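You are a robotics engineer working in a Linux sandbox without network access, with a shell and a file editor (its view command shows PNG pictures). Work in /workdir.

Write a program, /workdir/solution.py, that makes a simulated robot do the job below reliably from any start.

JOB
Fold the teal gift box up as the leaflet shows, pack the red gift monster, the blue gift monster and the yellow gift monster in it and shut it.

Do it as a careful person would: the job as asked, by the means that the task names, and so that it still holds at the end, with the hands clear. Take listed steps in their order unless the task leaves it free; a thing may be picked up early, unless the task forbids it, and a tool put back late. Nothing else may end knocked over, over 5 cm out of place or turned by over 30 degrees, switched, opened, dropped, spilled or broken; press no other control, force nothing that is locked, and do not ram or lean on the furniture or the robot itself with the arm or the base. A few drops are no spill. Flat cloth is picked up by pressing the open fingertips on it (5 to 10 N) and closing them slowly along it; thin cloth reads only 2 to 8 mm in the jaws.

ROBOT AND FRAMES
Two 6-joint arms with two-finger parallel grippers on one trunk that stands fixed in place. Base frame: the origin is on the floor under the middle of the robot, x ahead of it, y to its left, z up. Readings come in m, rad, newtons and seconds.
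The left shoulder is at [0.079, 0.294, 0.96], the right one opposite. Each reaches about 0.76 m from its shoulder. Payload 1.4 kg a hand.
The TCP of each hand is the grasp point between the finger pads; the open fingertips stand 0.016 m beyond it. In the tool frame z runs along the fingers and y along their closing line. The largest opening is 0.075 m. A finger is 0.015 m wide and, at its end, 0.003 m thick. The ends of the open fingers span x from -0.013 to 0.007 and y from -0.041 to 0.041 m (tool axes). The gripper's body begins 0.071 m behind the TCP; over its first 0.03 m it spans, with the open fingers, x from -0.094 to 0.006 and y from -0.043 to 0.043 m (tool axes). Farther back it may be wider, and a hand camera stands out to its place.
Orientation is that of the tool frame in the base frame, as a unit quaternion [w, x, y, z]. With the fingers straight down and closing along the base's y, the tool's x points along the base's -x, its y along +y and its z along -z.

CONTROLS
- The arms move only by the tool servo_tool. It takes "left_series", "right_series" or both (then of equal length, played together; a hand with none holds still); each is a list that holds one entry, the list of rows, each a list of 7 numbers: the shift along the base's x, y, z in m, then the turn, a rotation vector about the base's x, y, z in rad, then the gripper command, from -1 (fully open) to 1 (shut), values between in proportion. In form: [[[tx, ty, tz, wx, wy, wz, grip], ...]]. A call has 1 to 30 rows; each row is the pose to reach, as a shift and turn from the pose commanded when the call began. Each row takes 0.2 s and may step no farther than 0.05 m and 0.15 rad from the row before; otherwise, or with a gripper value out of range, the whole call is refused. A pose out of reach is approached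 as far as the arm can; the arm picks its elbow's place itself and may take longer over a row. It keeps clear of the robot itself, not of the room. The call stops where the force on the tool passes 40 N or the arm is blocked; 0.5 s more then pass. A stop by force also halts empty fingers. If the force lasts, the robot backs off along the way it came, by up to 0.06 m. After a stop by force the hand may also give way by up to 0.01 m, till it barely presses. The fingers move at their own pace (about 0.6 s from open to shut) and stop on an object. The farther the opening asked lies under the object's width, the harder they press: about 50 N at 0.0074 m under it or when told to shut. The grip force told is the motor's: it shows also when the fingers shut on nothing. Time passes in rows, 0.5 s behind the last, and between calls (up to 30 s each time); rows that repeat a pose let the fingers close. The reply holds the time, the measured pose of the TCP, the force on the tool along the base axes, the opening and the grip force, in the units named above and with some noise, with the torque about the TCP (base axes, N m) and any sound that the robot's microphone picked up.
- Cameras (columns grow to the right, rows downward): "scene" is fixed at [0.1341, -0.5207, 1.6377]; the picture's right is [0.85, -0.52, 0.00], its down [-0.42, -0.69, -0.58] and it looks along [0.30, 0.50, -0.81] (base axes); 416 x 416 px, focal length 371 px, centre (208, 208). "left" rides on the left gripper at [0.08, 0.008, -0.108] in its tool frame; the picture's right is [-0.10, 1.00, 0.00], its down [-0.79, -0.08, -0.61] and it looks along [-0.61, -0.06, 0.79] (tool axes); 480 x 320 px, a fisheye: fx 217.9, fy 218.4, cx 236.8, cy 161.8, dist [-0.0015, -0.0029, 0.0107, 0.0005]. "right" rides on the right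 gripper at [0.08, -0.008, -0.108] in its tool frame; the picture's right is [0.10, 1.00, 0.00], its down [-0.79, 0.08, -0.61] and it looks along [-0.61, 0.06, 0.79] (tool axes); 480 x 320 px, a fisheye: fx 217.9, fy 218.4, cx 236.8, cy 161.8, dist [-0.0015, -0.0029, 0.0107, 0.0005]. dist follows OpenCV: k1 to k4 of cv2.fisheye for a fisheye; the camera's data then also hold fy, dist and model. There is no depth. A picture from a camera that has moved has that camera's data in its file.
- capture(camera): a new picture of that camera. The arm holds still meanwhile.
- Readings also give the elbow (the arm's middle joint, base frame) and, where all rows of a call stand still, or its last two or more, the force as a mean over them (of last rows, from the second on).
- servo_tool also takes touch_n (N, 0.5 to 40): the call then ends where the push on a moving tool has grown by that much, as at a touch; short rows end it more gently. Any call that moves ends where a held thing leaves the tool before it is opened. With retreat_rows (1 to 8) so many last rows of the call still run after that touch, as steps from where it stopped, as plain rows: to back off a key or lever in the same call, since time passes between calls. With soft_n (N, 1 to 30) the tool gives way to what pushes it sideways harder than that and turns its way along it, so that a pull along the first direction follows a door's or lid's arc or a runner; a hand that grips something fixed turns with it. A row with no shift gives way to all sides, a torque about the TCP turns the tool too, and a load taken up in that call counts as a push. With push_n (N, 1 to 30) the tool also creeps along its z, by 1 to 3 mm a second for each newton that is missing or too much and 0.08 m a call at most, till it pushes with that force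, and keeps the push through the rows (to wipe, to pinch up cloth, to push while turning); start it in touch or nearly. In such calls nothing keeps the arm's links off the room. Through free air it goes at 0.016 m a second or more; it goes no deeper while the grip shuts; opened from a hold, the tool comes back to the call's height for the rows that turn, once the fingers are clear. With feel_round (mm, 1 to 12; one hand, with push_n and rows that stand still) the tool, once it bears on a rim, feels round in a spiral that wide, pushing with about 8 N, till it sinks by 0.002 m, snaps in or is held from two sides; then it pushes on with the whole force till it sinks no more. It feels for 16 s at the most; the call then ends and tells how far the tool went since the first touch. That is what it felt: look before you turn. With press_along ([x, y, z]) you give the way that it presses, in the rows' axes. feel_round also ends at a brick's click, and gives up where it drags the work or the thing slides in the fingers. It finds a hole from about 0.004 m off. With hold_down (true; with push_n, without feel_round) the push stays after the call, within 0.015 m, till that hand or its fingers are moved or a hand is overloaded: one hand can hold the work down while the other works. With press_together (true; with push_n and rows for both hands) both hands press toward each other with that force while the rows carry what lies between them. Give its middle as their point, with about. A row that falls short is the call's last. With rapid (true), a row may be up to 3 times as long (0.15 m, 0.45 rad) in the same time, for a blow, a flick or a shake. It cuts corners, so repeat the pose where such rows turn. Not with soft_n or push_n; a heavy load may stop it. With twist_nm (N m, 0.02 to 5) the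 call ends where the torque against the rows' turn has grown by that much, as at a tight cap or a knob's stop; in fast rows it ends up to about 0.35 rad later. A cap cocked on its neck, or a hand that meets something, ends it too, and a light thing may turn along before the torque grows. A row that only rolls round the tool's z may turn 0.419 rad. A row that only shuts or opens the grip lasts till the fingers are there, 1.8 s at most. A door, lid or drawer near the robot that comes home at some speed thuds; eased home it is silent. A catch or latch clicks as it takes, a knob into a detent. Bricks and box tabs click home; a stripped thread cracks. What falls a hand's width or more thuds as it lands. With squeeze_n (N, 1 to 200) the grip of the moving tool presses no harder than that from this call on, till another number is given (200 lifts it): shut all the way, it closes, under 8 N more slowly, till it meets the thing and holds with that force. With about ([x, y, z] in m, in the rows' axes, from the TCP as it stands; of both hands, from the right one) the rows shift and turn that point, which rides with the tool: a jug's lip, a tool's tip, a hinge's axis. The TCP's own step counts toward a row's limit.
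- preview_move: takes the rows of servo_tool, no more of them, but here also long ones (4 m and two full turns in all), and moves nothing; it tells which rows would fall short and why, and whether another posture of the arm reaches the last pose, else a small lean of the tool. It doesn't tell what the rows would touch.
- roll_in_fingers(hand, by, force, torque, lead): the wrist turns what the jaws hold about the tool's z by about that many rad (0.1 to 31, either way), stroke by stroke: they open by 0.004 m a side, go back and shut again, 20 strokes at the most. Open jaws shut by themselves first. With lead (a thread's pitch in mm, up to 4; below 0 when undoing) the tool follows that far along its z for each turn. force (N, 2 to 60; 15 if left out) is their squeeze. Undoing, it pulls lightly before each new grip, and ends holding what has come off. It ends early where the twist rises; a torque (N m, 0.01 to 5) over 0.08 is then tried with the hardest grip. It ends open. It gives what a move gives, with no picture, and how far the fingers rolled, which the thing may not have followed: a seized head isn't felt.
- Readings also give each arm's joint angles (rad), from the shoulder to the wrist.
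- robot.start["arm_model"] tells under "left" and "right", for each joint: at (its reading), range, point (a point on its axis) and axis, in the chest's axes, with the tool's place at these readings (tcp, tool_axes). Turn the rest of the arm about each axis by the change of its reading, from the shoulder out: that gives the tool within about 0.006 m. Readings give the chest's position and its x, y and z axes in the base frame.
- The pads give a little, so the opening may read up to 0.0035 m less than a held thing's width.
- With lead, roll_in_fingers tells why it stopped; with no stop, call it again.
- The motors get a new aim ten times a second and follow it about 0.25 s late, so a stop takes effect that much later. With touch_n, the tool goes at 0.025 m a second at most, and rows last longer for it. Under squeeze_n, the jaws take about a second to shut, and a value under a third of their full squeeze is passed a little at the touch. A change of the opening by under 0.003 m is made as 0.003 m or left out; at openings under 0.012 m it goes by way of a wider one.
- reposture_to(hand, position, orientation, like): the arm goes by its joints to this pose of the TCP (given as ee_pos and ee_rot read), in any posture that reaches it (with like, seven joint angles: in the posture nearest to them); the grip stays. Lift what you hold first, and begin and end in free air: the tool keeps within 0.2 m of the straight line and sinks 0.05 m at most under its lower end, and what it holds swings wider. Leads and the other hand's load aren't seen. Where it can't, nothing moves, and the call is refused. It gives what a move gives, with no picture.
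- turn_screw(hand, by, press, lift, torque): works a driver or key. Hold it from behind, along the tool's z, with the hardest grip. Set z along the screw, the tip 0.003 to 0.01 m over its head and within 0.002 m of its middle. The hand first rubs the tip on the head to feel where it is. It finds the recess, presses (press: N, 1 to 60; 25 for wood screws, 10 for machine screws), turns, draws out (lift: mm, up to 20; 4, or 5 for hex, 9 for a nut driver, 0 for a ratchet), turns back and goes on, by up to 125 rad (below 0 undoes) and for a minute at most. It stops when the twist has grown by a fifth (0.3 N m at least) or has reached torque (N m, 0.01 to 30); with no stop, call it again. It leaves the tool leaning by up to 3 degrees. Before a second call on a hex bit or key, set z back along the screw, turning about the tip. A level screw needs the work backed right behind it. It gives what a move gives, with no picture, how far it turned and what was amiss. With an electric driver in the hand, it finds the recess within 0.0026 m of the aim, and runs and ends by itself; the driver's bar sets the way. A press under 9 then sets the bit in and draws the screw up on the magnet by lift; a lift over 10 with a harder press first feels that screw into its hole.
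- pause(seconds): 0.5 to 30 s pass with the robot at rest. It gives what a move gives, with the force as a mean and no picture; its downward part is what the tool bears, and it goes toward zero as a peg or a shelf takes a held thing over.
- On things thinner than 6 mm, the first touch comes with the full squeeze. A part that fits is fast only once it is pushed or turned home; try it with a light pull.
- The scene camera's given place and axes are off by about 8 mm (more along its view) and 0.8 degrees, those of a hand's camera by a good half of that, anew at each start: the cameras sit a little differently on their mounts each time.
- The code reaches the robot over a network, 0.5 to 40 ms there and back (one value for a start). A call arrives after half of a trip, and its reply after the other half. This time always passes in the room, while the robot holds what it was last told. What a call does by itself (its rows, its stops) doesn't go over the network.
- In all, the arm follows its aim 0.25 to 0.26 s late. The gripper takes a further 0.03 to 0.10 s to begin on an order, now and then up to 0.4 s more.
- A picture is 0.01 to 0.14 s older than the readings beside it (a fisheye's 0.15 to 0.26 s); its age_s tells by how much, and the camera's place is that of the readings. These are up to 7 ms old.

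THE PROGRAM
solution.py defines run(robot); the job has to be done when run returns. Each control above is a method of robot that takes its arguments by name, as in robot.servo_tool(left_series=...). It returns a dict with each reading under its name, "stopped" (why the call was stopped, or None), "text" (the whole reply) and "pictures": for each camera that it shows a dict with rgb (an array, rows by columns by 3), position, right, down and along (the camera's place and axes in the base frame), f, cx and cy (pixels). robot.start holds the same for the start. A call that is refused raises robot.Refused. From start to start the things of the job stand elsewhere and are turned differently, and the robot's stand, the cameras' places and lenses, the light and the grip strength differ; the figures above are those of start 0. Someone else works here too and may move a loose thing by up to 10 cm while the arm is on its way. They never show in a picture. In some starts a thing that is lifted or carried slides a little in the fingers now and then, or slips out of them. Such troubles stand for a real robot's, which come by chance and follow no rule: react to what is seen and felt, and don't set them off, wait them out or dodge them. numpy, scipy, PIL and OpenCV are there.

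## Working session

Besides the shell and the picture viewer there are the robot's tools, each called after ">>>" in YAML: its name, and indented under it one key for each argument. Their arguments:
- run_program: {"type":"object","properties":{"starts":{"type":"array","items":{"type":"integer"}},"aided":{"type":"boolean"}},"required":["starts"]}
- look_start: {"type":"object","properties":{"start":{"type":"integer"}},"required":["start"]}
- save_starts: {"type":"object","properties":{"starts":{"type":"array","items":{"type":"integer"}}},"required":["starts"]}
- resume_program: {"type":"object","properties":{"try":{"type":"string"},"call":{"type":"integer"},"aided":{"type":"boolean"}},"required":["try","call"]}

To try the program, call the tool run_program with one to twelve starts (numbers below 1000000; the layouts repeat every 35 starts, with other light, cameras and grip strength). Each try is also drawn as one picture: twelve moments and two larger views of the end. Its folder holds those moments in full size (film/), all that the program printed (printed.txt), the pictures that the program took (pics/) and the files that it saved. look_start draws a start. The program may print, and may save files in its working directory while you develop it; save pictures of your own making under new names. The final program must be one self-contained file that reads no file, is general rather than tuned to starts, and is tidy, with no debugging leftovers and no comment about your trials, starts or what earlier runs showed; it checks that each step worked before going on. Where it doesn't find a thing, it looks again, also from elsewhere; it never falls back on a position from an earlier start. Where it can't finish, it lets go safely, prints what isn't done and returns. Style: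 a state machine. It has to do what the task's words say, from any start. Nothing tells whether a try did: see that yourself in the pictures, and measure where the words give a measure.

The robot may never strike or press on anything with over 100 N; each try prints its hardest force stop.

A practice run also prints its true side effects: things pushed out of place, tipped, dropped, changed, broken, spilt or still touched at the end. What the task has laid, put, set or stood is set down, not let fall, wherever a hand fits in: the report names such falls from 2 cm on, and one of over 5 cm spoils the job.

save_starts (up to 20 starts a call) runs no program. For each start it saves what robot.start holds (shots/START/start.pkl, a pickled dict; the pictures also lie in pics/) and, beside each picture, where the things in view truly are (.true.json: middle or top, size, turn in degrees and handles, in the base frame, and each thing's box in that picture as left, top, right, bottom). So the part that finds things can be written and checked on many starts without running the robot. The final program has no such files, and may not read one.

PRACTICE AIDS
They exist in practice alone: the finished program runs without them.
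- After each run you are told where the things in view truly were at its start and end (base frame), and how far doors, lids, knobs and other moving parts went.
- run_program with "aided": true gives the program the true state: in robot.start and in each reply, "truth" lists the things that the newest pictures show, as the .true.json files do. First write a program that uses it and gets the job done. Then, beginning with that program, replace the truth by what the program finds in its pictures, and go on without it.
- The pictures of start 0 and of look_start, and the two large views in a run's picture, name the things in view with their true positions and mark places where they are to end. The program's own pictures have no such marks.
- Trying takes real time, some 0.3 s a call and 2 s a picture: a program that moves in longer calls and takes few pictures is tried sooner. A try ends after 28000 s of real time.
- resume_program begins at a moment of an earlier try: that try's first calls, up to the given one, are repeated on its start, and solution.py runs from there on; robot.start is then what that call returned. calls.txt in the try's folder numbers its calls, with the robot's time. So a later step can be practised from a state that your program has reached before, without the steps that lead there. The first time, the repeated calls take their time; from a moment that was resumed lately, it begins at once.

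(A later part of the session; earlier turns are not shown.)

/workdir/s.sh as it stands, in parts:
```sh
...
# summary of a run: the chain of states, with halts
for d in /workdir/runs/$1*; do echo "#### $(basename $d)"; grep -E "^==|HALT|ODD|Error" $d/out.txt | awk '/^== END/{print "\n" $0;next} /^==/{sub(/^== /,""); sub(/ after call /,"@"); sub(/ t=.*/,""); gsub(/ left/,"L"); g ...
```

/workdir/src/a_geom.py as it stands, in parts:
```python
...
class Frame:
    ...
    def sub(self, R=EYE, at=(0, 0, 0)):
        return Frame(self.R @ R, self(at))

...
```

```bash
cd /workdir; cat > st.sh <<'E'
#!/bin/sh
# st.sh run_start 'state regex' 'angles to keep' : the lines of these states
awk "/^== /{n=0} /^== ($2)/{n=1} n==1" runs/$1/out.txt | grep -vE "^[0-9 ]+(READY|MON)" | python3 -c "
import sys,re
keep='$3'.split()
for l in sys.stdin:
    l=l.rstrip(); l=re.sub(r' ([A-Z]+)[=:]\S+',lambda m:m[0] if m[1] in keep else '',l); l=l.replace(' t0','').replace('after call ','@'); print(l[:${4:-170}])"
E
chmod +x st.sh; for s in 18 7; do ./st.sh 082_start$s "fold_ear right back" "RS RBE"; done;  ./st.sh 082_start26 "fold_ear right front" "RS RFE" | head -12
```

```text
== fold_ear right back @151 t=222.0
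156 beside: R tip(152 115 36) err(-2 3 4) F(1 -0 1) g30.4 | box [416 162 741] -60 RS=88 RBE=-34
157 begun: R tip(82 106 25) err(-1 -6 -2) F(-1 0 0) g56.4 | box [416 162 741] -60 RS=87 RBE=-17
158 swept: R tip(86 56 22) err(-3 -10 -6) F(0 -0 1) g56.4 | box [417 161 741] -60 RS=87 RBE=-25
159 pinched: R tip(109 43 19) err(5 -8 -15) F(0 -1 4) g2.3 | box [417 156 741] -63 RS=64 RBE=-10
164 LOOK [ 19.4 -16.6  -2.4] 88748 62 | box [417 156 741] -63 RS=88 RBE=-24
== fold_ear right back @164 t=240.9
169 beside: R tip(146 111 32) err(-0 -0 2) F(1 -1 2) g29.9 | box [421 154 741] -63 RS=88 RBE=-24
170 begun: R tip(76 103 27) err(-7 -8 0) F(-1 1 -1) g55.9 | box [421 154 741] -63 RS=88 RBE=9
171 swept: R tip(86 52 20) err(-4 -12 -8) F(0 1 0) g57.3 | box [421 154 741] -63 RS=88 RBE=9
172 pinched: R tip(106 46 28) err(4 -5 -5) F(-0 -0 1) g2.8 | box [421 153 741] -63 RS=67 RBE=9
177 LOOK [ 18.7 -16.9  -2.5] 87653 77  | box [422 153 741] -63 RS=88 RBE=9
== fold_ear right back @177 t=259.7
== fold_ear right back @158 t=231.6
163 beside: R tip(146 110 34) err(-1 0 4) F(0 -0 1) g29.9 | box [444 129 741] -86 RS=83 RBE=-23
164 begun: R tip(79 96 20) err(-5 -14 -7) F(-0 0 0) g56.0 | box [444 129 741] -86 RS=79 RBE=-17
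165 swept: R tip(93 50 18) err(2 -13 -9) F(-2 2 -3) g57.1 | box [444 129 741] -86 RS=79 RBE=-17
   ODD 166 stopped in row 7 (right hand): the held thing left the tool; the commanded pose is now the measured one
167 pinched: R tip(102 39 24) err(3 -10 -9) F(-0 1 1) g2.0 | box [443 128 741] -87 RS=70 RBE=-13
174 LOOK [-11.5  -1.8   0.1] 87716 705 | box [444 128 741] -87 RS=83 RBE=-17
== fold_ear right back @174 t=252.8
179 beside: R tip(142 113 35) err(-0 3 6) F(-0 1 -1) g29.6 | box [445 126 741] -87 RS=83 RBE=-17
180 begun: R tip(79 96 20) err(-5 -14 -6) F(-1 1 -1) g55.7 | box [445 126 741] -87 RS=79 RBE=-17
181 swept: R tip(92 50 19) err(1 -13 -8) F(-1 1 -2) g56.5 | box [445 126 741] -87 RS=79 RBE=-17
182 pinched: R tip(101 45 31) err(1 -5 -2) F(0 0 0) g3.5 | box [445 126 742] -87 RS=72 RBE=-16
187 LOOK [-11.8  -1.8  -0. ] 87185 647 RS:87/83 | box [445 126 741] -87 RS=83 RBE=-17
== fold_ear right back @187 t=271.4
== fold_ear right front @176 t=299.1
181 beside: R tip(157 -117 27) err(-1 -0 2) F(1 0 2) g30.0 | box [408  85 741] -43 RS=87 RFE=-37
182 begun: R tip(97 -123 24) err(-5 -6 0) F(-0 2 -1) g56.0 | box [408  85 741] -43 RS=83 RFE=-45
183 swept: R tip(103 -68 27) err(4 2 3) F(-1 1 -0) g56.8 | box [409  85 741] -42 RS=85 RFE=-114
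184 insisted: R tip(102 -68 27) err(3 3 3) F(-1 2 -2) g56.8 | box [409  85 741] -42 RS=85 RFE=-114
185 insisted: R tip(102 -66 26) err(3 4 2) F(-1 2 -2) g56.8 | box [410  85 741] -42 RS=85 RFE=-117
186 pinched: R tip(101 -62 27) err(9 -5 3) F(-2 1 -5) g18.8 | box [410  85 741] -42 RS=88 RFE=-140
191 LOOK [-0.9  3.   0.3] 124571 149 | box [409  85 742] -42 RS=88 RFE=-78
== fold_ear right front @191 t=320.5
196 beside: R tip(179 -114 30) err(0 2 5) F(0 -0 -2) g29.6 | box [414  83 741] -42 RS=88 RFE=-78
197 begun: R tip(98 -112 23) err(-4 4 -1) F(0 0 1) g56.2 | box [414  83 741] -42 RS=88 RFE=-78
198 swept: R tip(100 -60 23) err(2 10 -1) F(0 -0 -0) g57.2 | box [414  83 741] -42 RS=84 RFE=-128
```

```bash
cd /workdir && wc -l src/*.py && ls && cat build.sh s.sh st.sh ed.py
```

```text
   108 src/a_geom.py
   284 src/b_arm.py
   122 src/c_box.py
   205 src/d_sight.py
   221 src/e_eyes.py
   124 src/f_table.py
   729 src/g_job.py
   113 src/z_dev.py
  1906 total
build.sh
dev.py
dry.py
ed.py
lg.py
o.sh
old
pics
runs
s.sh
sheet.py
shots
solution.py
src
st.sh
start0
tmp
view.py
#!/bin/bash
cd /workdir; cat src/[a-z]_*.py > solution.py; python3 -c "import ast;ast.parse(open('solution.py').read())"
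#!/bin/sh
# summary of a run: the chain of states, with halts
for d in /workdir/runs/$1*; do echo "#### $(basename $d)"; grep -E "^==|HALT|ODD|Error" $d/out.txt | awk '/^== END/{print "\n" $0;next} /^==/{sub(/^== /,""); sub(/ after call /,"@"); sub(/ t=.*/,""); gsub(/ left/,"L"); gsub(/ right/,"R"); gsub(/ front/,"f"); gsub(/ back/,"b"); printf "%s ",$0; next} {sub(/^ +/,""); printf "[%s] ", substr($0,1,90)}' | cut -c1-${2:-900}; done
#!/bin/sh
# st.sh run_start 'state regex' 'angles to keep' : the lines of these states
awk "/^== /{n=0} /^== ($2)/{n=1} n==1" runs/$1/out.txt | grep -vE "^[0-9 ]+(READY|MON)" | python3 -c "
import sys,re
keep='$3'.split()
for l in sys.stdin:
    l=l.rstrip(); l=re.sub(r' ([A-Z]+)[=:]\S+',lambda m:m[0] if m[1] in keep else '',l); l=l.replace(' t0','').replace('after call ','@'); print(l[:${4:-170}])"
def sub(f,a,b,n=1):
    f='/workdir/src/'+f+'.py'; s=open(f).read(); assert s.count(a)>=1,(f,a); assert n!=1 or s.count(a)==1,(f,a,s.count(a)); open(f,'w').write(s.replace(a,b))
def cut(f,a,b,new):
    """Replace from the start of a up to (not including) b."""
    f='/workdir/src/'+f+'.py'; s=open(f).read(); assert s.count(a)==1,(a,s.count(a)); i=s.index(a); j=s.index(b,i+1) if b else len(s); open(f,'w').write(s[:i]+new+s[j:])
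```

```bash
cd /workdir && cat src/g_job.py | head -520
```

```text
# ---------------------------------------------------------------- the job


def rest(most):
    """The angle to which a crease springs back from the most that it was bent."""
    return max(0.0, 0.61 * most - 10)


def crease(B, name, s):
    """A frame on the crease of a panel that hangs on the flat part of the box, with the panel toward s times x."""
    _, (x, y), out, _ = PANELS[name]
    return B.sub(rot(z=np.degrees(np.arctan2(s * out[1], s * out[0]))), (x, y + 12 * ("wing" in name), MID))


def swung(s, angle, r, off=0):
    """In a crease's frame, the place r from the crease and off behind the panel."""
    return s * (r * cos(angle) + off * sin(angle)), 0, r * sin(angle) - off * cos(angle)


# Where the box usually stands for each step.
FOR_SIDES, FOR_FRONT, FOR_WINGS, FOR_LID = np.array([(428.0, 125, -83), (428, 125, -83), (340, 120, -90), (400, 50, 0)])
STAGES = {step: place for place, steps in ((FOR_SIDES, "raise_sides press_side fold_ear"), (FOR_FRONT, "tip_forward front_wall seat"),
                                           (FOR_WINGS, "raise_wing press_wing"), (FOR_LID, "back_wall lid_flap pack shut")) for step in steps.split()}
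WHY = []  # dev


SPOTS = np.array([(-40, 32, 0), (36, 32, 0), (-40, -22, 0), (36, -22, 0)])    # for the monsters, clear of the wings and the flap


class Job(Seer):
    """The state machine. Each state is a method; "inspect" follows every one that names no other, and checks its work."""

    def __init__(self, robot):
        super().__init__(robot)
        self.stage, self.goal, self.leeway, self.lean, self.latched, self.tucked = None, None, 0, 0, False, frozenset()

    def hands(self, name):
        """This hand and the other."""
        return self.arms[::1 if name == "left" else -1]

    def step(self, state, *about):
        return getattr(self, state)(*about) or ("inspect",)

    def rep(self, tag, *arms, **k):
        self.robot and rep(self, tag, *arms, **k)

    def note(self, *a):
        note(self, *a)

    def note_monsters(self):
        note_monsters(self)

    def back_off(self):
        """Lets go and draws both hands back along their fingers, then up."""
        for arm in self.arms:
            arm.relax()
        for back, up in (0, 0), (40, 15), (20, 90):
            paths = {}
            for arm in self.arms:
                tool = arm.pose(arm.goal)
                way = Way(WORLD, tool((0, 0, 16 - back)) + (0, 0, up), tool.R, max(arm.gap, 50 * (arm.opening > 1)), slack=30, stay=2 * (not up))
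                if tool.p[2] < TABLE + 190 and arm.can([way]):
                    paths[arm] = way
            with suppress(Halt):
                self.move(paths)

    def todo(self):
        """The first step that is not done."""
        angles, hands = self.box.angles, ("left", "right")
        if not self.latched:
            steps = [(("raise_sides",), min(angles["left side"], angles["right side"]) < 25)]
            steps += [(("press_side", hand), angles[hand + " side"] < 76) for hand in hands]
            steps += [(("fold_ear", hand, end), (hand, end) not in self.tucked) for hand in hands for end in ("front", "back")]
            steps += [(("tip_forward",), angles["front wall"] < 14), (("front_wall",), angles["front wall"] < 80), (("seat",), True)]
        elif angles["back wall"] < 22:
            steps = [((step, hand), angles[hand + " lid wing"] < enough) for hand in hands for step, enough in (("raise_wing", 25), ("press_wing", 85))]
            steps += [(("back_wall",), True)]
        else:
            steps = [(("lid_flap",), angles["lid flap"] < 40)] + [(("pack", colour), colour not in self.packed) for colour in COLOURS]
            steps += [(("shut",), angles["back wall"] + angles["lid"] < 174), (("done",), True)]
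        return next(step for step, open_yet in steps if open_yet)

    def rehearse(self, step):
        """A twin that has been through this step, with the hands as upright as their reach allows; or None."""
        if self.table.overhang(self.box, "front wall" if step[0] == "tip_forward" else "base") > 45 * ("wing" in step[0]):
            return None
        for lean in 0, 0.5, 1:
            twin = self.twin()
            twin.lean = lean
            try:
                twin.step(*step)
                twin.box = twin.hoped
                twin.to_lookout(self.LOOKOUTS[0])
                return twin
            except Halt as e:
                WHY.append((step, str(e)))

    def workable(self, place):
        """Whether the steps of this stage can be done with the box at that place."""
        twin, stage = self.twin(), STAGES[self.todo()[0]]
        twin.box = twin.hoped = self.box.moved(place)
        while twin and STAGES.get(twin.todo()[0]) is stage:
            twin = twin.rehearse(twin.todo())
        return bool(twin)

    def best_place(self):
        """The workable place with room round it that is nearest to the usual one for this stage."""
        shifts = np.array(list(product(range(-60, 91, 15), range(-40, 161, 15), range(-20, 41, 10))))
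        places = STAGES[self.todo()[0]] + shifts
        costs = norm(shifts * (1, 0.7, 1.5)) + self.table.crowding(self.box, places)
        for place in places[costs.argsort()[:400]]:
            if all(self.workable(place + off) for off in ((6, 6, 0), (-6, -6, 0))):
                return place
        raise Halt("there is no room to go on")

    def inspect(self):
        """Looks at the box and chooses the next step; the box is moved first if it lies badly for that."""
        self.look()
        step = self.todo()
        if step[0] == "done":
            return step
        if STAGES[step[0]] is not self.stage:
            self.stage, self.goal, self.leeway = STAGES[step[0]], self.best_place(), 33
        off = self.box.place - self.goal
        if np.hypot(norm(off[:2]), 3 * wrap(off[2])) < self.leeway:
            twin = self.rehearse(step)
            if twin:
                self.lean, self.leeway = twin.lean, max(self.leeway, 55)
                return ("study",) if self.sightings else step
            self.goal = self.best_place()
        self.leeway += 2
        return ("push",) if self.box.angles["left side"] < 25 else ("drag",)

    # ------------------------------------------------------------ getting to know the table

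    def survey(self):
        L, R = self.arms
        if not self.sightings:
            self.sight_blank([eye.picture(self.robot.start, self.arms) for eye in self.eyes])
        for left, right in (((5, 10, -70, 240, 0), (-10, 10, 70, 240, 0)), ((30, 5, 0, 210), (-35, 10, 0, 210)),
                            ((10, 40, 55, 190), (-30, 35, -55, 200)), ((40, 25, -40, 170), (-45, 5, 20, 200))):
            middle = np.clip(self.box.frame((0, 60, 0)), (380, 80, 0), (500, 250, TABLE))
            aside = np.interp(right[0], (-30, -10), (middle[1] - 110, -130))
            self.move({L: self.gaze(L, middle + (0, 50, 0), *left), R: self.gaze(R, np.r_[middle[0], aside, TABLE], *right)}, hold=3)
            self.sight_blank(self.capture(L, R, scene=True))
        if len(self.sightings) < 3:
            return "survey",
        calibrate(self.eyes, self.sightings)
        self.box = self.hoped = self.sightings[-1][0]
        self.table = Table([picture for _, pictures in self.sightings for picture in pictures], self.box)
        L.table = R.table = self.table
        print("table", vars(self.table))  # dev
        if self.table.tray is None:
            return "survey",

    def study(self):
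        """Calibrates the hands on the flat blank, in postures like those of the work."""
        L, R = self.arms
        for left, right in (((50, 15, 0, 130), (-50, 15, 0, 130)), ((15, 0, -85, 150), (-15, 5, 70, 150)), ((10, -10, 10, 130), (-15, 0, -20, 130)),
                            ((15, 35, 60, 150), (-25, 35, -50, 150)), ((60, 30, -15, 150), (-60, 25, 15, 150))):
            with suppress(Halt):
                self.move({arm: self.gaze(arm, self.box.frame((110 * arm.side, 20, 0)), *view) for arm, view in ((L, left), (R, right))}, hold=3)
                self.sight_blank(self.capture(L, R))
        calibrate(self.eyes, self.sightings)
        self.note("calibrated", self.sightings[-1][0], [])
        self.box = self.hoped = self.sightings[-1][0]
        self.sightings = []

    # ------------------------------------------------------------ moving the box

    @staticmethod
    def park(arm):
        """Where this hand is out of the other one's way."""
        return Way(WORLD, (330, 50 - 330 * arm.side, 940), aim(yaw=-90), step=46)

    def nearest(self, point):
        """The arms, the one on this point's side first."""
        return self.arms[::1 if point[1] > 0 else -1]

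    def push(self):
        """A fingertip on the table pushes the flat blank toward its goal."""
        def tip(arm, at, high=0, **k):
            x, y = at[:2] - arm.shoulder
            R = aim(0, np.interp(np.hypot(x, y), (250, 330, 430, 540, 610), (-20, -8, 0, 20, 40)), 0, np.degrees(np.arctan2(y, x)) - 90)
            return Way(WORLD, (*at[:2], TABLE + high), R, 0, slack=15, **k)

        def ways(arm, push, steps, level=0):
            down, places = placed(self.box.place, LANDINGS[push]), placed(self.box.place, PUSHED[push, :steps + 1])
            tips = placed(places, CONTACTS[push])
            along = unit(np.diff([down, *tips], axis=0) * (1, 1, 0))
            return ([tip(arm, down, 70), tip(arm, down, 20, step=25), tip(arm, down, step=6), tip(arm, down, push=(0, 0, -2.5), rows=2)]
                    + [tip(arm, at, level, push=3 * way - (0, 0, 2.5), step=18) for at, way in zip(tips, along)]
                    + [tip(arm, tips[-1], level, rows=3), tip(arm, tips[-1] - 5 * along[-1], 15), tip(arm, tips[-1], 80)])
        pushes = self.table.pushes(self.box, self.goal, [arm.shoulder for arm in self.arms])
        arm, push, steps = self.first_able(ways, ((arm, push, steps) for push, steps in pushes[:40] for arm in self.nearest(placed(self.box.place, LANDINGS[push]))))
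        self.move({other: self.park(other) for other in self.arms if other is not arm})
        self.ready({arm: ways(arm, push, steps)[0]})
        self.expect(place=placed(self.box.place, PUSHED[push, steps]))
        self.move({arm: ways(arm, push, steps)[1:4]})
        self.rep(f"down {CONTACTS[push]} {PUSHED[push, steps].round()} -> {self.hoped.place.round()} goal {self.goal}", arm)
        path = ways(arm, push, steps, arm.pose()((0, 0, 16))[2] - TABLE)
        self.move({arm: path[4:-3]})
        self.rep("pushed", arm)
        self.move({arm: path[-3:]})

    @staticmethod
    def first_able(ways, choices):
        """The first of the choices, each led by an arm, whose ways that arm can go."""
        for choice in choices:
            if choice[0].can(ways(*choice)):
                return choice
        raise Halt("neither hand can get at it")

    def drag(self):
        """A hand takes a side wall from above and drags the box toward its goal."""
        def ways(arm, s, pitch, roll, share, slack=1):
            name = "left side" if s < 0 else "right side"
            wall, angle = self.box.frame.inverse() @ self.box.panel(name), self.box.angles[name]

            def grip(place, out=0, **k):
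                return Way(on_table(*place), wall((s * (89 + 25 + out), 0, MID)), aim(-s * (90 - angle), pitch, roll), slack=slack, **k)
            places = route[:max(2, int(len(route) * share))] + self.box.place - route[0]
            return ([grip(places[0], 65, gap=36), grip(places[0], step=15), grip(places[0], gap=0, stay=2)] + [grip(place) for place in places[1:]]
                    + [grip(places[-1], stay=1), grip(places[-1], gap=36, stay=2), grip(places[-1], 70)])
        route = self.table.route(self.box, self.goal)
        choice = self.first_able(ways, ((arm, s, pitch, roll, share) for share in (1, 0.6, 0.3) for pitch in (0, 15, -15, 30)
                                        for arm in self.arms for s in (arm.side, -arm.side) for roll in (0, 180)))
        arm, share = choice[0], choice[-1]
        self.move({other: self.park(other) for other in self.arms if other is not arm})
        self.ready({arm: ways(*choice)[0]})
        self.expect(place=route[max(2, int(len(route) * share)) - 1])
        path = ways(*choice, slack=10)
        self.move({arm: path[1:3]})
        self.rep(f"taken {choice[1:]} -> {self.hoped.place.round()}", arm)
        self.gripped(arm)
        self.move({arm: path[3:-2]}, laden=True)
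        self.settle(arm, within=6, tries=1)
        self.rep("dragged", arm)
        self.move({arm: path[-2:]})

    # ------------------------------------------------------------ sides and ears

    def scoop(self):
        """The left hand gets the flat blank's edge between its fingers. One pad lifts the edge by its corner, while
        the right hand holds the blank; it then turns so that its other corner goes under."""
        L, R = self.arms
        B, holder, corner = self.box.frame, aim(-30, 12), (-6, 0, 16)

        def pad(at, tilt, pitch, yaw, push=0, down=0, **k):
            return Way(B, at, aim(tilt, pitch, 0, yaw), OPEN, 1, (push, 0, -down), corner, **k)
        B = self.ready({L: pad((-152, 6, 30), 5, -4, -8), R: Way(B, (120, 0, 30), holder, 0)})
        self.move({R: [Way(B, (120, 6, 3), holder, step=6), Way(B, (120, 6, 3), holder, push=(0, 0, -18), rows=3)],
                   L: [pad((-150, 6, 0), 5, -4, -8, 0, 1, step=6, stay=2), pad((-138, 6, 0), 5, -4, -8, 7, 2, rows=4)]})
        self.rep("push", L, R)
        c = B.local(L.pose()((-6, OPEN / 2, 16))) + (0, 0, 21)
        for way in [pad(c, 5, -4, -8, 7, rows=6), pad(c, 5, 35, -8, 7, turn=5), pad(c, 15, 35, 4, 6, turn=5), pad(c, 32, 35, 4, 4.3, turn=5), pad(c, 49, 35, 2, 3, turn=5),
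                    pad(c + (10, 0, -3), 57, 29, 0, 1, turn=5), pad(c + (22, 0, -6), 64, 15, 0, turn=5)]:
            self.move({L: way})
            self.rep(f"scoop {B.local(L.pose()((-6, OPEN / 2, 16))).round()}", L)
        self.move({L: Way(L.pose(L.goal), (0, 0, 16), EYE, 0, rows=4)}, hold=2)
        self.rep("grip", L)
        self.gripped(L)
        self.move({R: [Way(B, (120, 6, 10), holder, rows=3), Way(B, (190, 0, 110), aim(-45, 15), OPEN)]})
        self.move({L: Way(B, (-106, 0, 50), aim(64, 15), step=15)}, laden=True)

    def raise_sides(self):
        """The left hand lifts the blank by one side, the right hand takes the other, and both bend them up."""
        L, R = self.arms
        slant, bent = {L: 15, R: 25 + 15 * self.lean}, self.box.angles["left side"]

        def on_side(arm, angle, high=0, r=0, **k):
            r = r + 20 + 3 * arm.side
            return Way(self.box.frame, (arm.side * (89 + r * cos(angle)), 0, high + MID + r * sin(angle)), aim(-arm.side * (90 - angle), slant[arm]), **k)
        if bent < 25:
            self.scoop()
            bent = 0
        else:
            self.ready({L: on_side(L, bent, r=70, gap=30)})
            self.move({L: [on_side(L, bent, step=15), on_side(L, bent, gap=0, stay=2)]})
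            self.gripped(L)
        B, under = self.box.frame, aim(-64, slant[R])
        self.expect({"left side": 46, "right side": 46})
        self.move({L: on_side(L, bent + 10, 130, step=15), R: Way(B, (170, 0, 63), under, OPEN, -1)}, laden=True)
        self.move({R: Way(B, (108, 0, 33), under, OPEN, -1, step=15)})
        self.rep("under", L, R)
        self.move({L: on_side(L, bent + 18, 45, step=12), R: on_side(R, 26, 45, finger=-1, step=4)})
        self.rep("level", L, R)
        self.move({L: on_side(L, bent + 26, 45, rows=4), R: on_side(R, 26, 45, gap=0, finger=-1, rows=5)}, hold=2)
        self.rep("grip", L, R)
        first = {L: bent + 26, R: 26}
        self.move({arm: [on_side(arm, first[arm] + (96 - first[arm]) * k, 45 * min(1, 1.6 * (1 - k))) for k in np.linspace(0.1, 1, 10)] for arm in self.arms})
        self.rep("both", L, R)
        self.move({arm: [on_side(arm, angle) for angle in np.linspace(89, 55, 5)] + [on_side(arm, 52, gap=30, rows=2), on_side(arm, 52, r=55)] for arm in self.arms})

    @staticmethod
    def gripped(arm, least=1):
        if arm.opening < least:
            raise Halt(f"the {arm.name} hand is empty")

    def hover(self, at, R):
        return Way(self.box.frame, (*at, CARD + 65), R, 0)

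    def hold(self, at, R, force=12):
        B, at = self.box.frame, np.array([*at, CARD])
        return [Way(B, at + (0, 0, 22), R, step=25), Way(B, at, R, step=6), Way(B, at, R, push=(0, 0, -force), rows=3)]

    @staticmethod
    def let_go(arm):
        f = arm.pose(arm.goal)
        return [Way(WORLD, f((0, 0, 16)), f.R, rows=2), Way(WORLD, f((0, 0, 16)) + (0, 0, 75), f.R)]

    def insist(self, arm, way, along, beyond=0):
        """Pushes ever harder along this direction, till the hand is so far beyond the way-point."""
        for more in 0.5, 0.6, 0.8, 1:
            if self.robot and -arm.error() @ along < beyond:
                way.push = way.push + more * along
                self.move({arm: way}, hold=1)
                self.rep("insisted", arm)

    def press_side(self, hand):
        arm, other = self.hands(hand)
        s, name, r, top = arm.side, hand + " side", 37, 160
        start, spot = self.box.angles[name], ((-s * 25, 0), aim(s * 35, 15 + 20 * self.lean * (s < 0)))

        def at(angle, r=r, off=0, force=0, **k):
            B, push = self.box.frame, force * np.array([-s * sin(angle), 0, cos(angle)]) - (0, 0, force / 4)
            return Way(B, B.local(self.box.panel(name, angle)((s * (89 + r), 0, -off))), aim(-s * 48, 15 + 15 * self.lean * (s > 0)), 30, -s, push, **k)
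        B = self.ready({other: self.hover(*spot), arm: at(start, 80, 10)})
        self.expect({name: 86, hand + " front ear": -35, hand + " back ear": -35})
        self.move({other: self.hold(*spot), arm: at(start, r, 8, step=15)})
        self.rep("ready", arm, other)
        self.move({arm: [at(a, force=min(5 + (a - 60) / 40, 0.15 * (a - start))) for a in np.linspace(start, 135, 10)]})
        self.rep("135", arm)
        force = 7
        for _ in range(5):
            self.move({arm: at(top, force=force, rows=2)})
            x, _, z = B.local(arm.pose()((0, -s * arm.opening / 2, 16)))
            angle = np.degrees(np.arctan2(z - MID - 2.5, s * x - 89)) % 360
            self.rep(f"top {angle:.0f}", arm)
            if angle > top - 2:
                break
            force += min(4, 0.8 + 0.2 * (top - angle))
        self.move({arm: [at(a, force=max(0, a - 90) / 12) for a in np.linspace(145, 82, 7)] + [at(78, 80, 10)], other: []})
        self.move({other: self.let_go(other)})

    def fold_ear(self, hand, which):
        arm, other = self.hands(hand)
        s, end, side, ear = arm.side, -1 if which == "front" else 1, hand + " side", f"{hand} {which} ear"
        tilt, pitch = {(-1, -1): (10, 8), (-1, 1): (15, 8 + 8 * self.lean), (1, -1): (12 + 14 * self.lean, 8), (1, 1): (22 + 6 * self.lean, 33 + 10 * self.lean)}[s, end]
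        start, flank, spot = self.box.angles[side], -26 if end < 0 else 7, ((-s * 25, 0), aim(s * 35, 15 + 20 * self.lean * (s < 0)))

        def at(angle, lean, gap, off=0, high=0, force=0, near=0, **k):
            B, F = self.box.frame, self.box.bent({side: lean}).panel(ear, angle)
            t = np.interp(angle, (25, 65, 140, 175), (38, 35, 35, 38) if end < 0 else (40, 35, 35, 38))
            gap = min(gap, t * sin(max(90, angle)) + np.interp(angle, (135, 155, 175), (32, 10, 0)))
            off = off + (end < 0) * np.interp(angle, (0, 30, 75, 120), (0, 9, 9, 0))
            p = F((s * (89 + 46), end * (71 + t), -8 * max(0, cos(angle))))
            push = force * 44 / t * F.R[:, 2] @ B.R * (angle < 100, 1, 0)
            ways = [Way(B, B.local(p) + (s * off, -end * near, high), aim(-s * tilt, a), gap, s, push, (flank, 0, -4), **k)
                    for a in np.arange(min(pitch, angle / 7.5) if end < 0 else pitch, -20, -2)]
            return next((way for way in ways if not meets_trunk(way.tool(), 8)), ways[-1])
        out = 14 - 58 * sin(min(0, self.box.angles[ear]))
        B = self.ready({other: self.hover(*spot), arm: at(0, start, 30, out, 50, near=18)})
        self.expect({ear: 92})
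        self.move({other: self.hold(*spot), arm: at(0, start, 30, out, near=18, step=20, stay=1)})
        self.settle(arm, within=7)
        self.rep("beside", arm)
        lean = 75 if end < 0 else 83
        self.move({arm: [at(0, start, 30, 20, force=0.4, near=11, step=12), at(0, 89, 30, force=0.9, near=5, step=12), at(15, 89, 30, force=1.3),
                         at(30, 87, 35, force=1.4), at(45, 85, 42, force=1.4), at(60, lean + 4, 56, force=1.4)]})
        self.rep("begun", arm)
        sweep = [at(a, lean, 70, force=1 + a / 140) for a in (75, 90, 105, 120, 135)]
        self.move({arm: sweep})
        self.rep("swept", arm)
        self.insist(arm, sweep[-1], -end * B.R[:, 1], 3)
        shut = at(175, 88 - tilt, 2, rows=2)
        self.move({arm: [at(143, lean, 45, force=2.1), at(150, lean, 30, force=2.2), at(163, 88 - tilt, 15, force=2.4), shut]}, hold=2)
        self.rep("pinched", arm)
        if not self.robot or 4 < arm.opening < 9 and abs(arm.error() @ B.R[:, 1]) < 11:
            self.tucked |= {(hand, which)}
        else:
            self.expect({ear: 30})

        def outside(x, gap, high=0, **k):
            return Way(B, (s * x, B.local(shut.at)[1], 48 + high), B.R.T @ shut.R, gap, -s, point=(flank, 0, -4), **k)
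        self.move({arm: [outside(93, 20), outside(91, OPEN, rows=4, stay=1), outside(100, OPEN, 10), outside(105, OPEN, 50)]})
        self.move({other: self.let_go(other)})

    # ------------------------------------------------------------ front wall

    def take_wall(self, arm, grip):
        """Grips a standing wall from above; gives the box's frame."""
        B = self.ready({arm: grip(self.box.frame, 65, gap=36)})
        self.move({arm: [grip(B, step=15), grip(B, gap=0, stay=2)]})
        self.rep("taken", arm)
        self.gripped(arm)
        return B

    def tip_forward(self):
        """Tips the box over its front crease, so that the front wall stays up a little."""
        L = self.left

        def grip(F, high=0, angle=0, **k):
            way = Way(F.turned(rot(x=angle), np.array([0, -74, 0])), (-55, 71, 22 + high), aim(0, 0, -90), **k)
            way.push = np.array([0, 0, -min(3.0, angle / 5)])
            return way
        self.move({self.right: self.park(self.right)})
        B = self.take_wall(L, grip)
        self.expect({"front wall": 20})
        self.move({L: [grip(B, 0, a, turn=5) for a in np.linspace(0, 54, 11)[1:]]}, laden=True)
        self.rep("tipped", L)
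        self.move({L: [grip(B, 0, a) for a in np.linspace(54, 0, 8)[1:]] + [grip(B, gap=36, stay=2), grip(B, 70)]})

    def on_front(self, wall, top=0, fold=0, y=-176):
        """The place on the inner wall, in the box's axes, where the left hand works."""
        return self.box.frame.local(self.box.bent({"front wall": wall, "wall top": top, "inner wall": fold}).panel("inner wall")((-25, y, 0)))

    def roll_wall(self, holder):
        """Stands the front wall up, first with one finger and then with the other, which goes on to roll its top inward."""
        L, R = self.arms
        start = self.box.angles["front wall"]

        def lift(wall, force, gap=OPEN, off=(0, 0, 0), step=12, **k):
            at = self.on_front(wall, 2 * force, 2 * force) + (0, 0, -np.interp(wall, (20, 30), (14, 20))) + off
            return Way(self.box.frame, at, aim(15, 0, -90), gap, -1, (0, force, 0), step=step, **k)

        def over(wall, top, fold, gap, push=(0, 0), off=(0, 0, 0), step=10, **k):
            total = wall + top + fold
            edge = self.on_front(wall, top, fold) + (0, -5, -11)
            face = self.on_front(wall, top, fold, -166) + (0, np.interp(total, (150, 210), (-2.5, 0)), 0)
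            at = edge + (face - edge) * np.clip((total - 85) / 30, 0, 1) + off
            return Way(self.box.frame, at, aim(15, 0, -90), gap, 1, (0, *push), step=step, **k)
        self.ready({R: self.hover(*holder), L: lift(start, 0, off=(0, -7, 80), step=40)})
        self.move({R: self.hold(*holder), L: lift(start, 0, off=(0, -7, 0), step=15)})
        self.settle(L, within=7)
        self.rep("ready", L, R)
        self.move({L: [lift(start, 0.5, off=(0, 2, 0), stay=1), lift(30, 1), lift(40, 1.1), lift(50, 1.3), lift(60, 1.5), lift(72, 1.7, 60),
                       lift(85, 2, 45), lift(90, 3, 45, stay=1)]})
        self.rep("first", L)
        self.move({L: [lift(70, 1.2, 40), lift(55, 0.5, 40), lift(42, 0, 40, (0, -10, 0)), lift(42, 0, 40, (0, -10, 40), stay=1),
                       over(40, 0, 0, 0, off=(0, -10, 30), stay=1), over(40, 0, 0, 0, off=(0, -10, -3), step=15)]})
        self.rep("second", L)
        self.move({L: [over(41, 0, 0, 0, (0.6, 0), (0, 2, -3), stay=1), over(50, 2, 1, 0, (0.9, 0), (0, 1, -2)), over(60, 3, 2, 0, (1.2, 0)),
                       over(76, 4, 4, 15, (1.7, 0)), over(90, 8, 7, 40, (3.2, -1))]})
        self.rep("upright", L)
        self.move({L: [over(91, 18, 13, 55, (5, -3)), over(91, 36, 12, 70, (4, -3.6)), over(91, 55, 11, 75, (2.8, -4))]})
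        self.rep("up", L)
        self.move({L: [over(90, 75, 10, 75, (1.5, -4.5)), over(89, 88, 14, 75, (0.5, -6.3))]})
        self.rep("level", L)
        self.move({L: [over(85, 90, 32, 75, (-0.8, -7.2)), over(78, 90, 52, 65, (-1.5, -6.3)), over(82, 90, 60, 45, (-1, -5), rows=2)]})
        self.rep("over", L)

    def prop_wall(self, holder):
        """Stands up a front wall that is rolled already with one finger, and brings the other down on its inner wall."""
        L, R = self.arms
        start = self.box.angles["front wall"]

        def prop(wall, force=0, gap=OPEN, pitch=30, off=(0, 0, 0), down=0, **k):
            at = self.box.frame.local(self.box.panel("front wall", wall)((-25, -112, 0))) + off
            return Way(self.box.frame, at, aim(15, pitch, -90), gap, -1, (0, force, -down), **k)
        self.ready({R: self.hover(*holder), L: prop(start, off=(0, -22, 70))})
        self.move({R: self.hold(*holder), L: prop(start, off=(0, -22, 0), step=15)})
        self.rep("ready", L, R)
        self.move({L: [prop(start, off=(0, -8, 0), step=10), prop(70, 2, step=8), prop(90, 5, step=6, stay=1), prop(90, 5, 44, rows=3)]})
        self.rep("propped", L)
        self.move({L: [prop(90, 4, 42, 0, (0, 0, -4), 3, turn=5), prop(90, 2, 42, 0, (0, 0, -18), 5, rows=3)]})
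        self.rep("over", L)

    def front_wall(self):
        """The left hand rolls the front wall over the ears and pinches it; the right hand presses its tabs home."""
        L, R = self.arms
        rolled = self.box.angles["wall top"] + self.box.angles["inner wall"] > 70
        self.expect({"front wall": 90, "wall top": 82, "inner wall": 97})
        (self.prop_wall if rolled else self.roll_wall)(((12, 35), aim(-38, 15 + 12 * self.lean, 40)))

        def pinch(gap, z=5, down=0, y=-70.5, **k):
            return Way(self.box.frame, (-25, y, z), aim(15, 0, -90), gap, push=(0, 0, -down), **k)

        def press(z, down=0, y=-71, **k):
            return Way(self.box.frame, (62, y, z), aim(-38, 2), 0, push=(0, 0, -down), **k)
        for down in 3, 5, 8:
            if self.robot and self.st in (22,) and not rolled: self.move({L: pinch(22, 15, 2, -63, rows=3)}); self.move({L: [pinch(60, 20, rows=3), pinch(60, 80)]}); return self.move({R: self.let_go(R)})  # dev
            self.move({L: [pinch(30, 5, down, -63, rows=3, stay=1), pinch(12, 5, 1, rows=2), pinch(0, rows=2)]}, hold=3)
            self.rep(f"pinched {down}", L)
            if L.opening < 9.3:
                break
        self.clicks = 0
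        self.move({R: self.let_go(R) + [press(80, y=10), press(75), press(64, step=8, stay=1)]})
        self.settle(R, within=4)
        self.rep("above", R)
        self.move({R: press(53, 7, step=6, rows=2)}, hold=1)
        for gap, down in (11, 9), (12, 14), (14, 18):
            self.move({L: pinch(gap, rows=2), R: press(53, down, rows=2)}, hold=2)
            self.rep(f"press {down}", L, R)
            if self.clicks > 1:
                break
        self.move({L: [pinch(40, stay=2), pinch(40, 80)], R: [press(53, 3, rows=3), press(53, rows=2), press(100)]})
        self.latched = self.clicks > 1 or not self.robot

    def seat(self):
        """Presses the top of the front wall down, till its tabs click."""
        L = self.left

        def at(z, down=0, **k):
            return Way(self.box.frame, (-20, -69.5, z), aim(15, 5), 0, push=(0, 0, -down), **k)
        self.move({self.right: self.park(self.right)})
        self.ready({L: at(100)})
        self.expect({"front wall": 90, "wall top": 82, "inner wall": 97})
        self.move({L: at(65, stay=1)})
        for down in 5, 10, 16:
            self.move({L: at(54, down, step=6, rows=2)}, hold=1)
            self.rep(f"press {down}", L)
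            if self.clicks > 1:
                break
        self.move({L: [at(54, rows=3), at(100)]})
        self.latched = self.clicks > 1 or not self.robot

    # ------------------------------------------------------------ wings, back wall and flap
```

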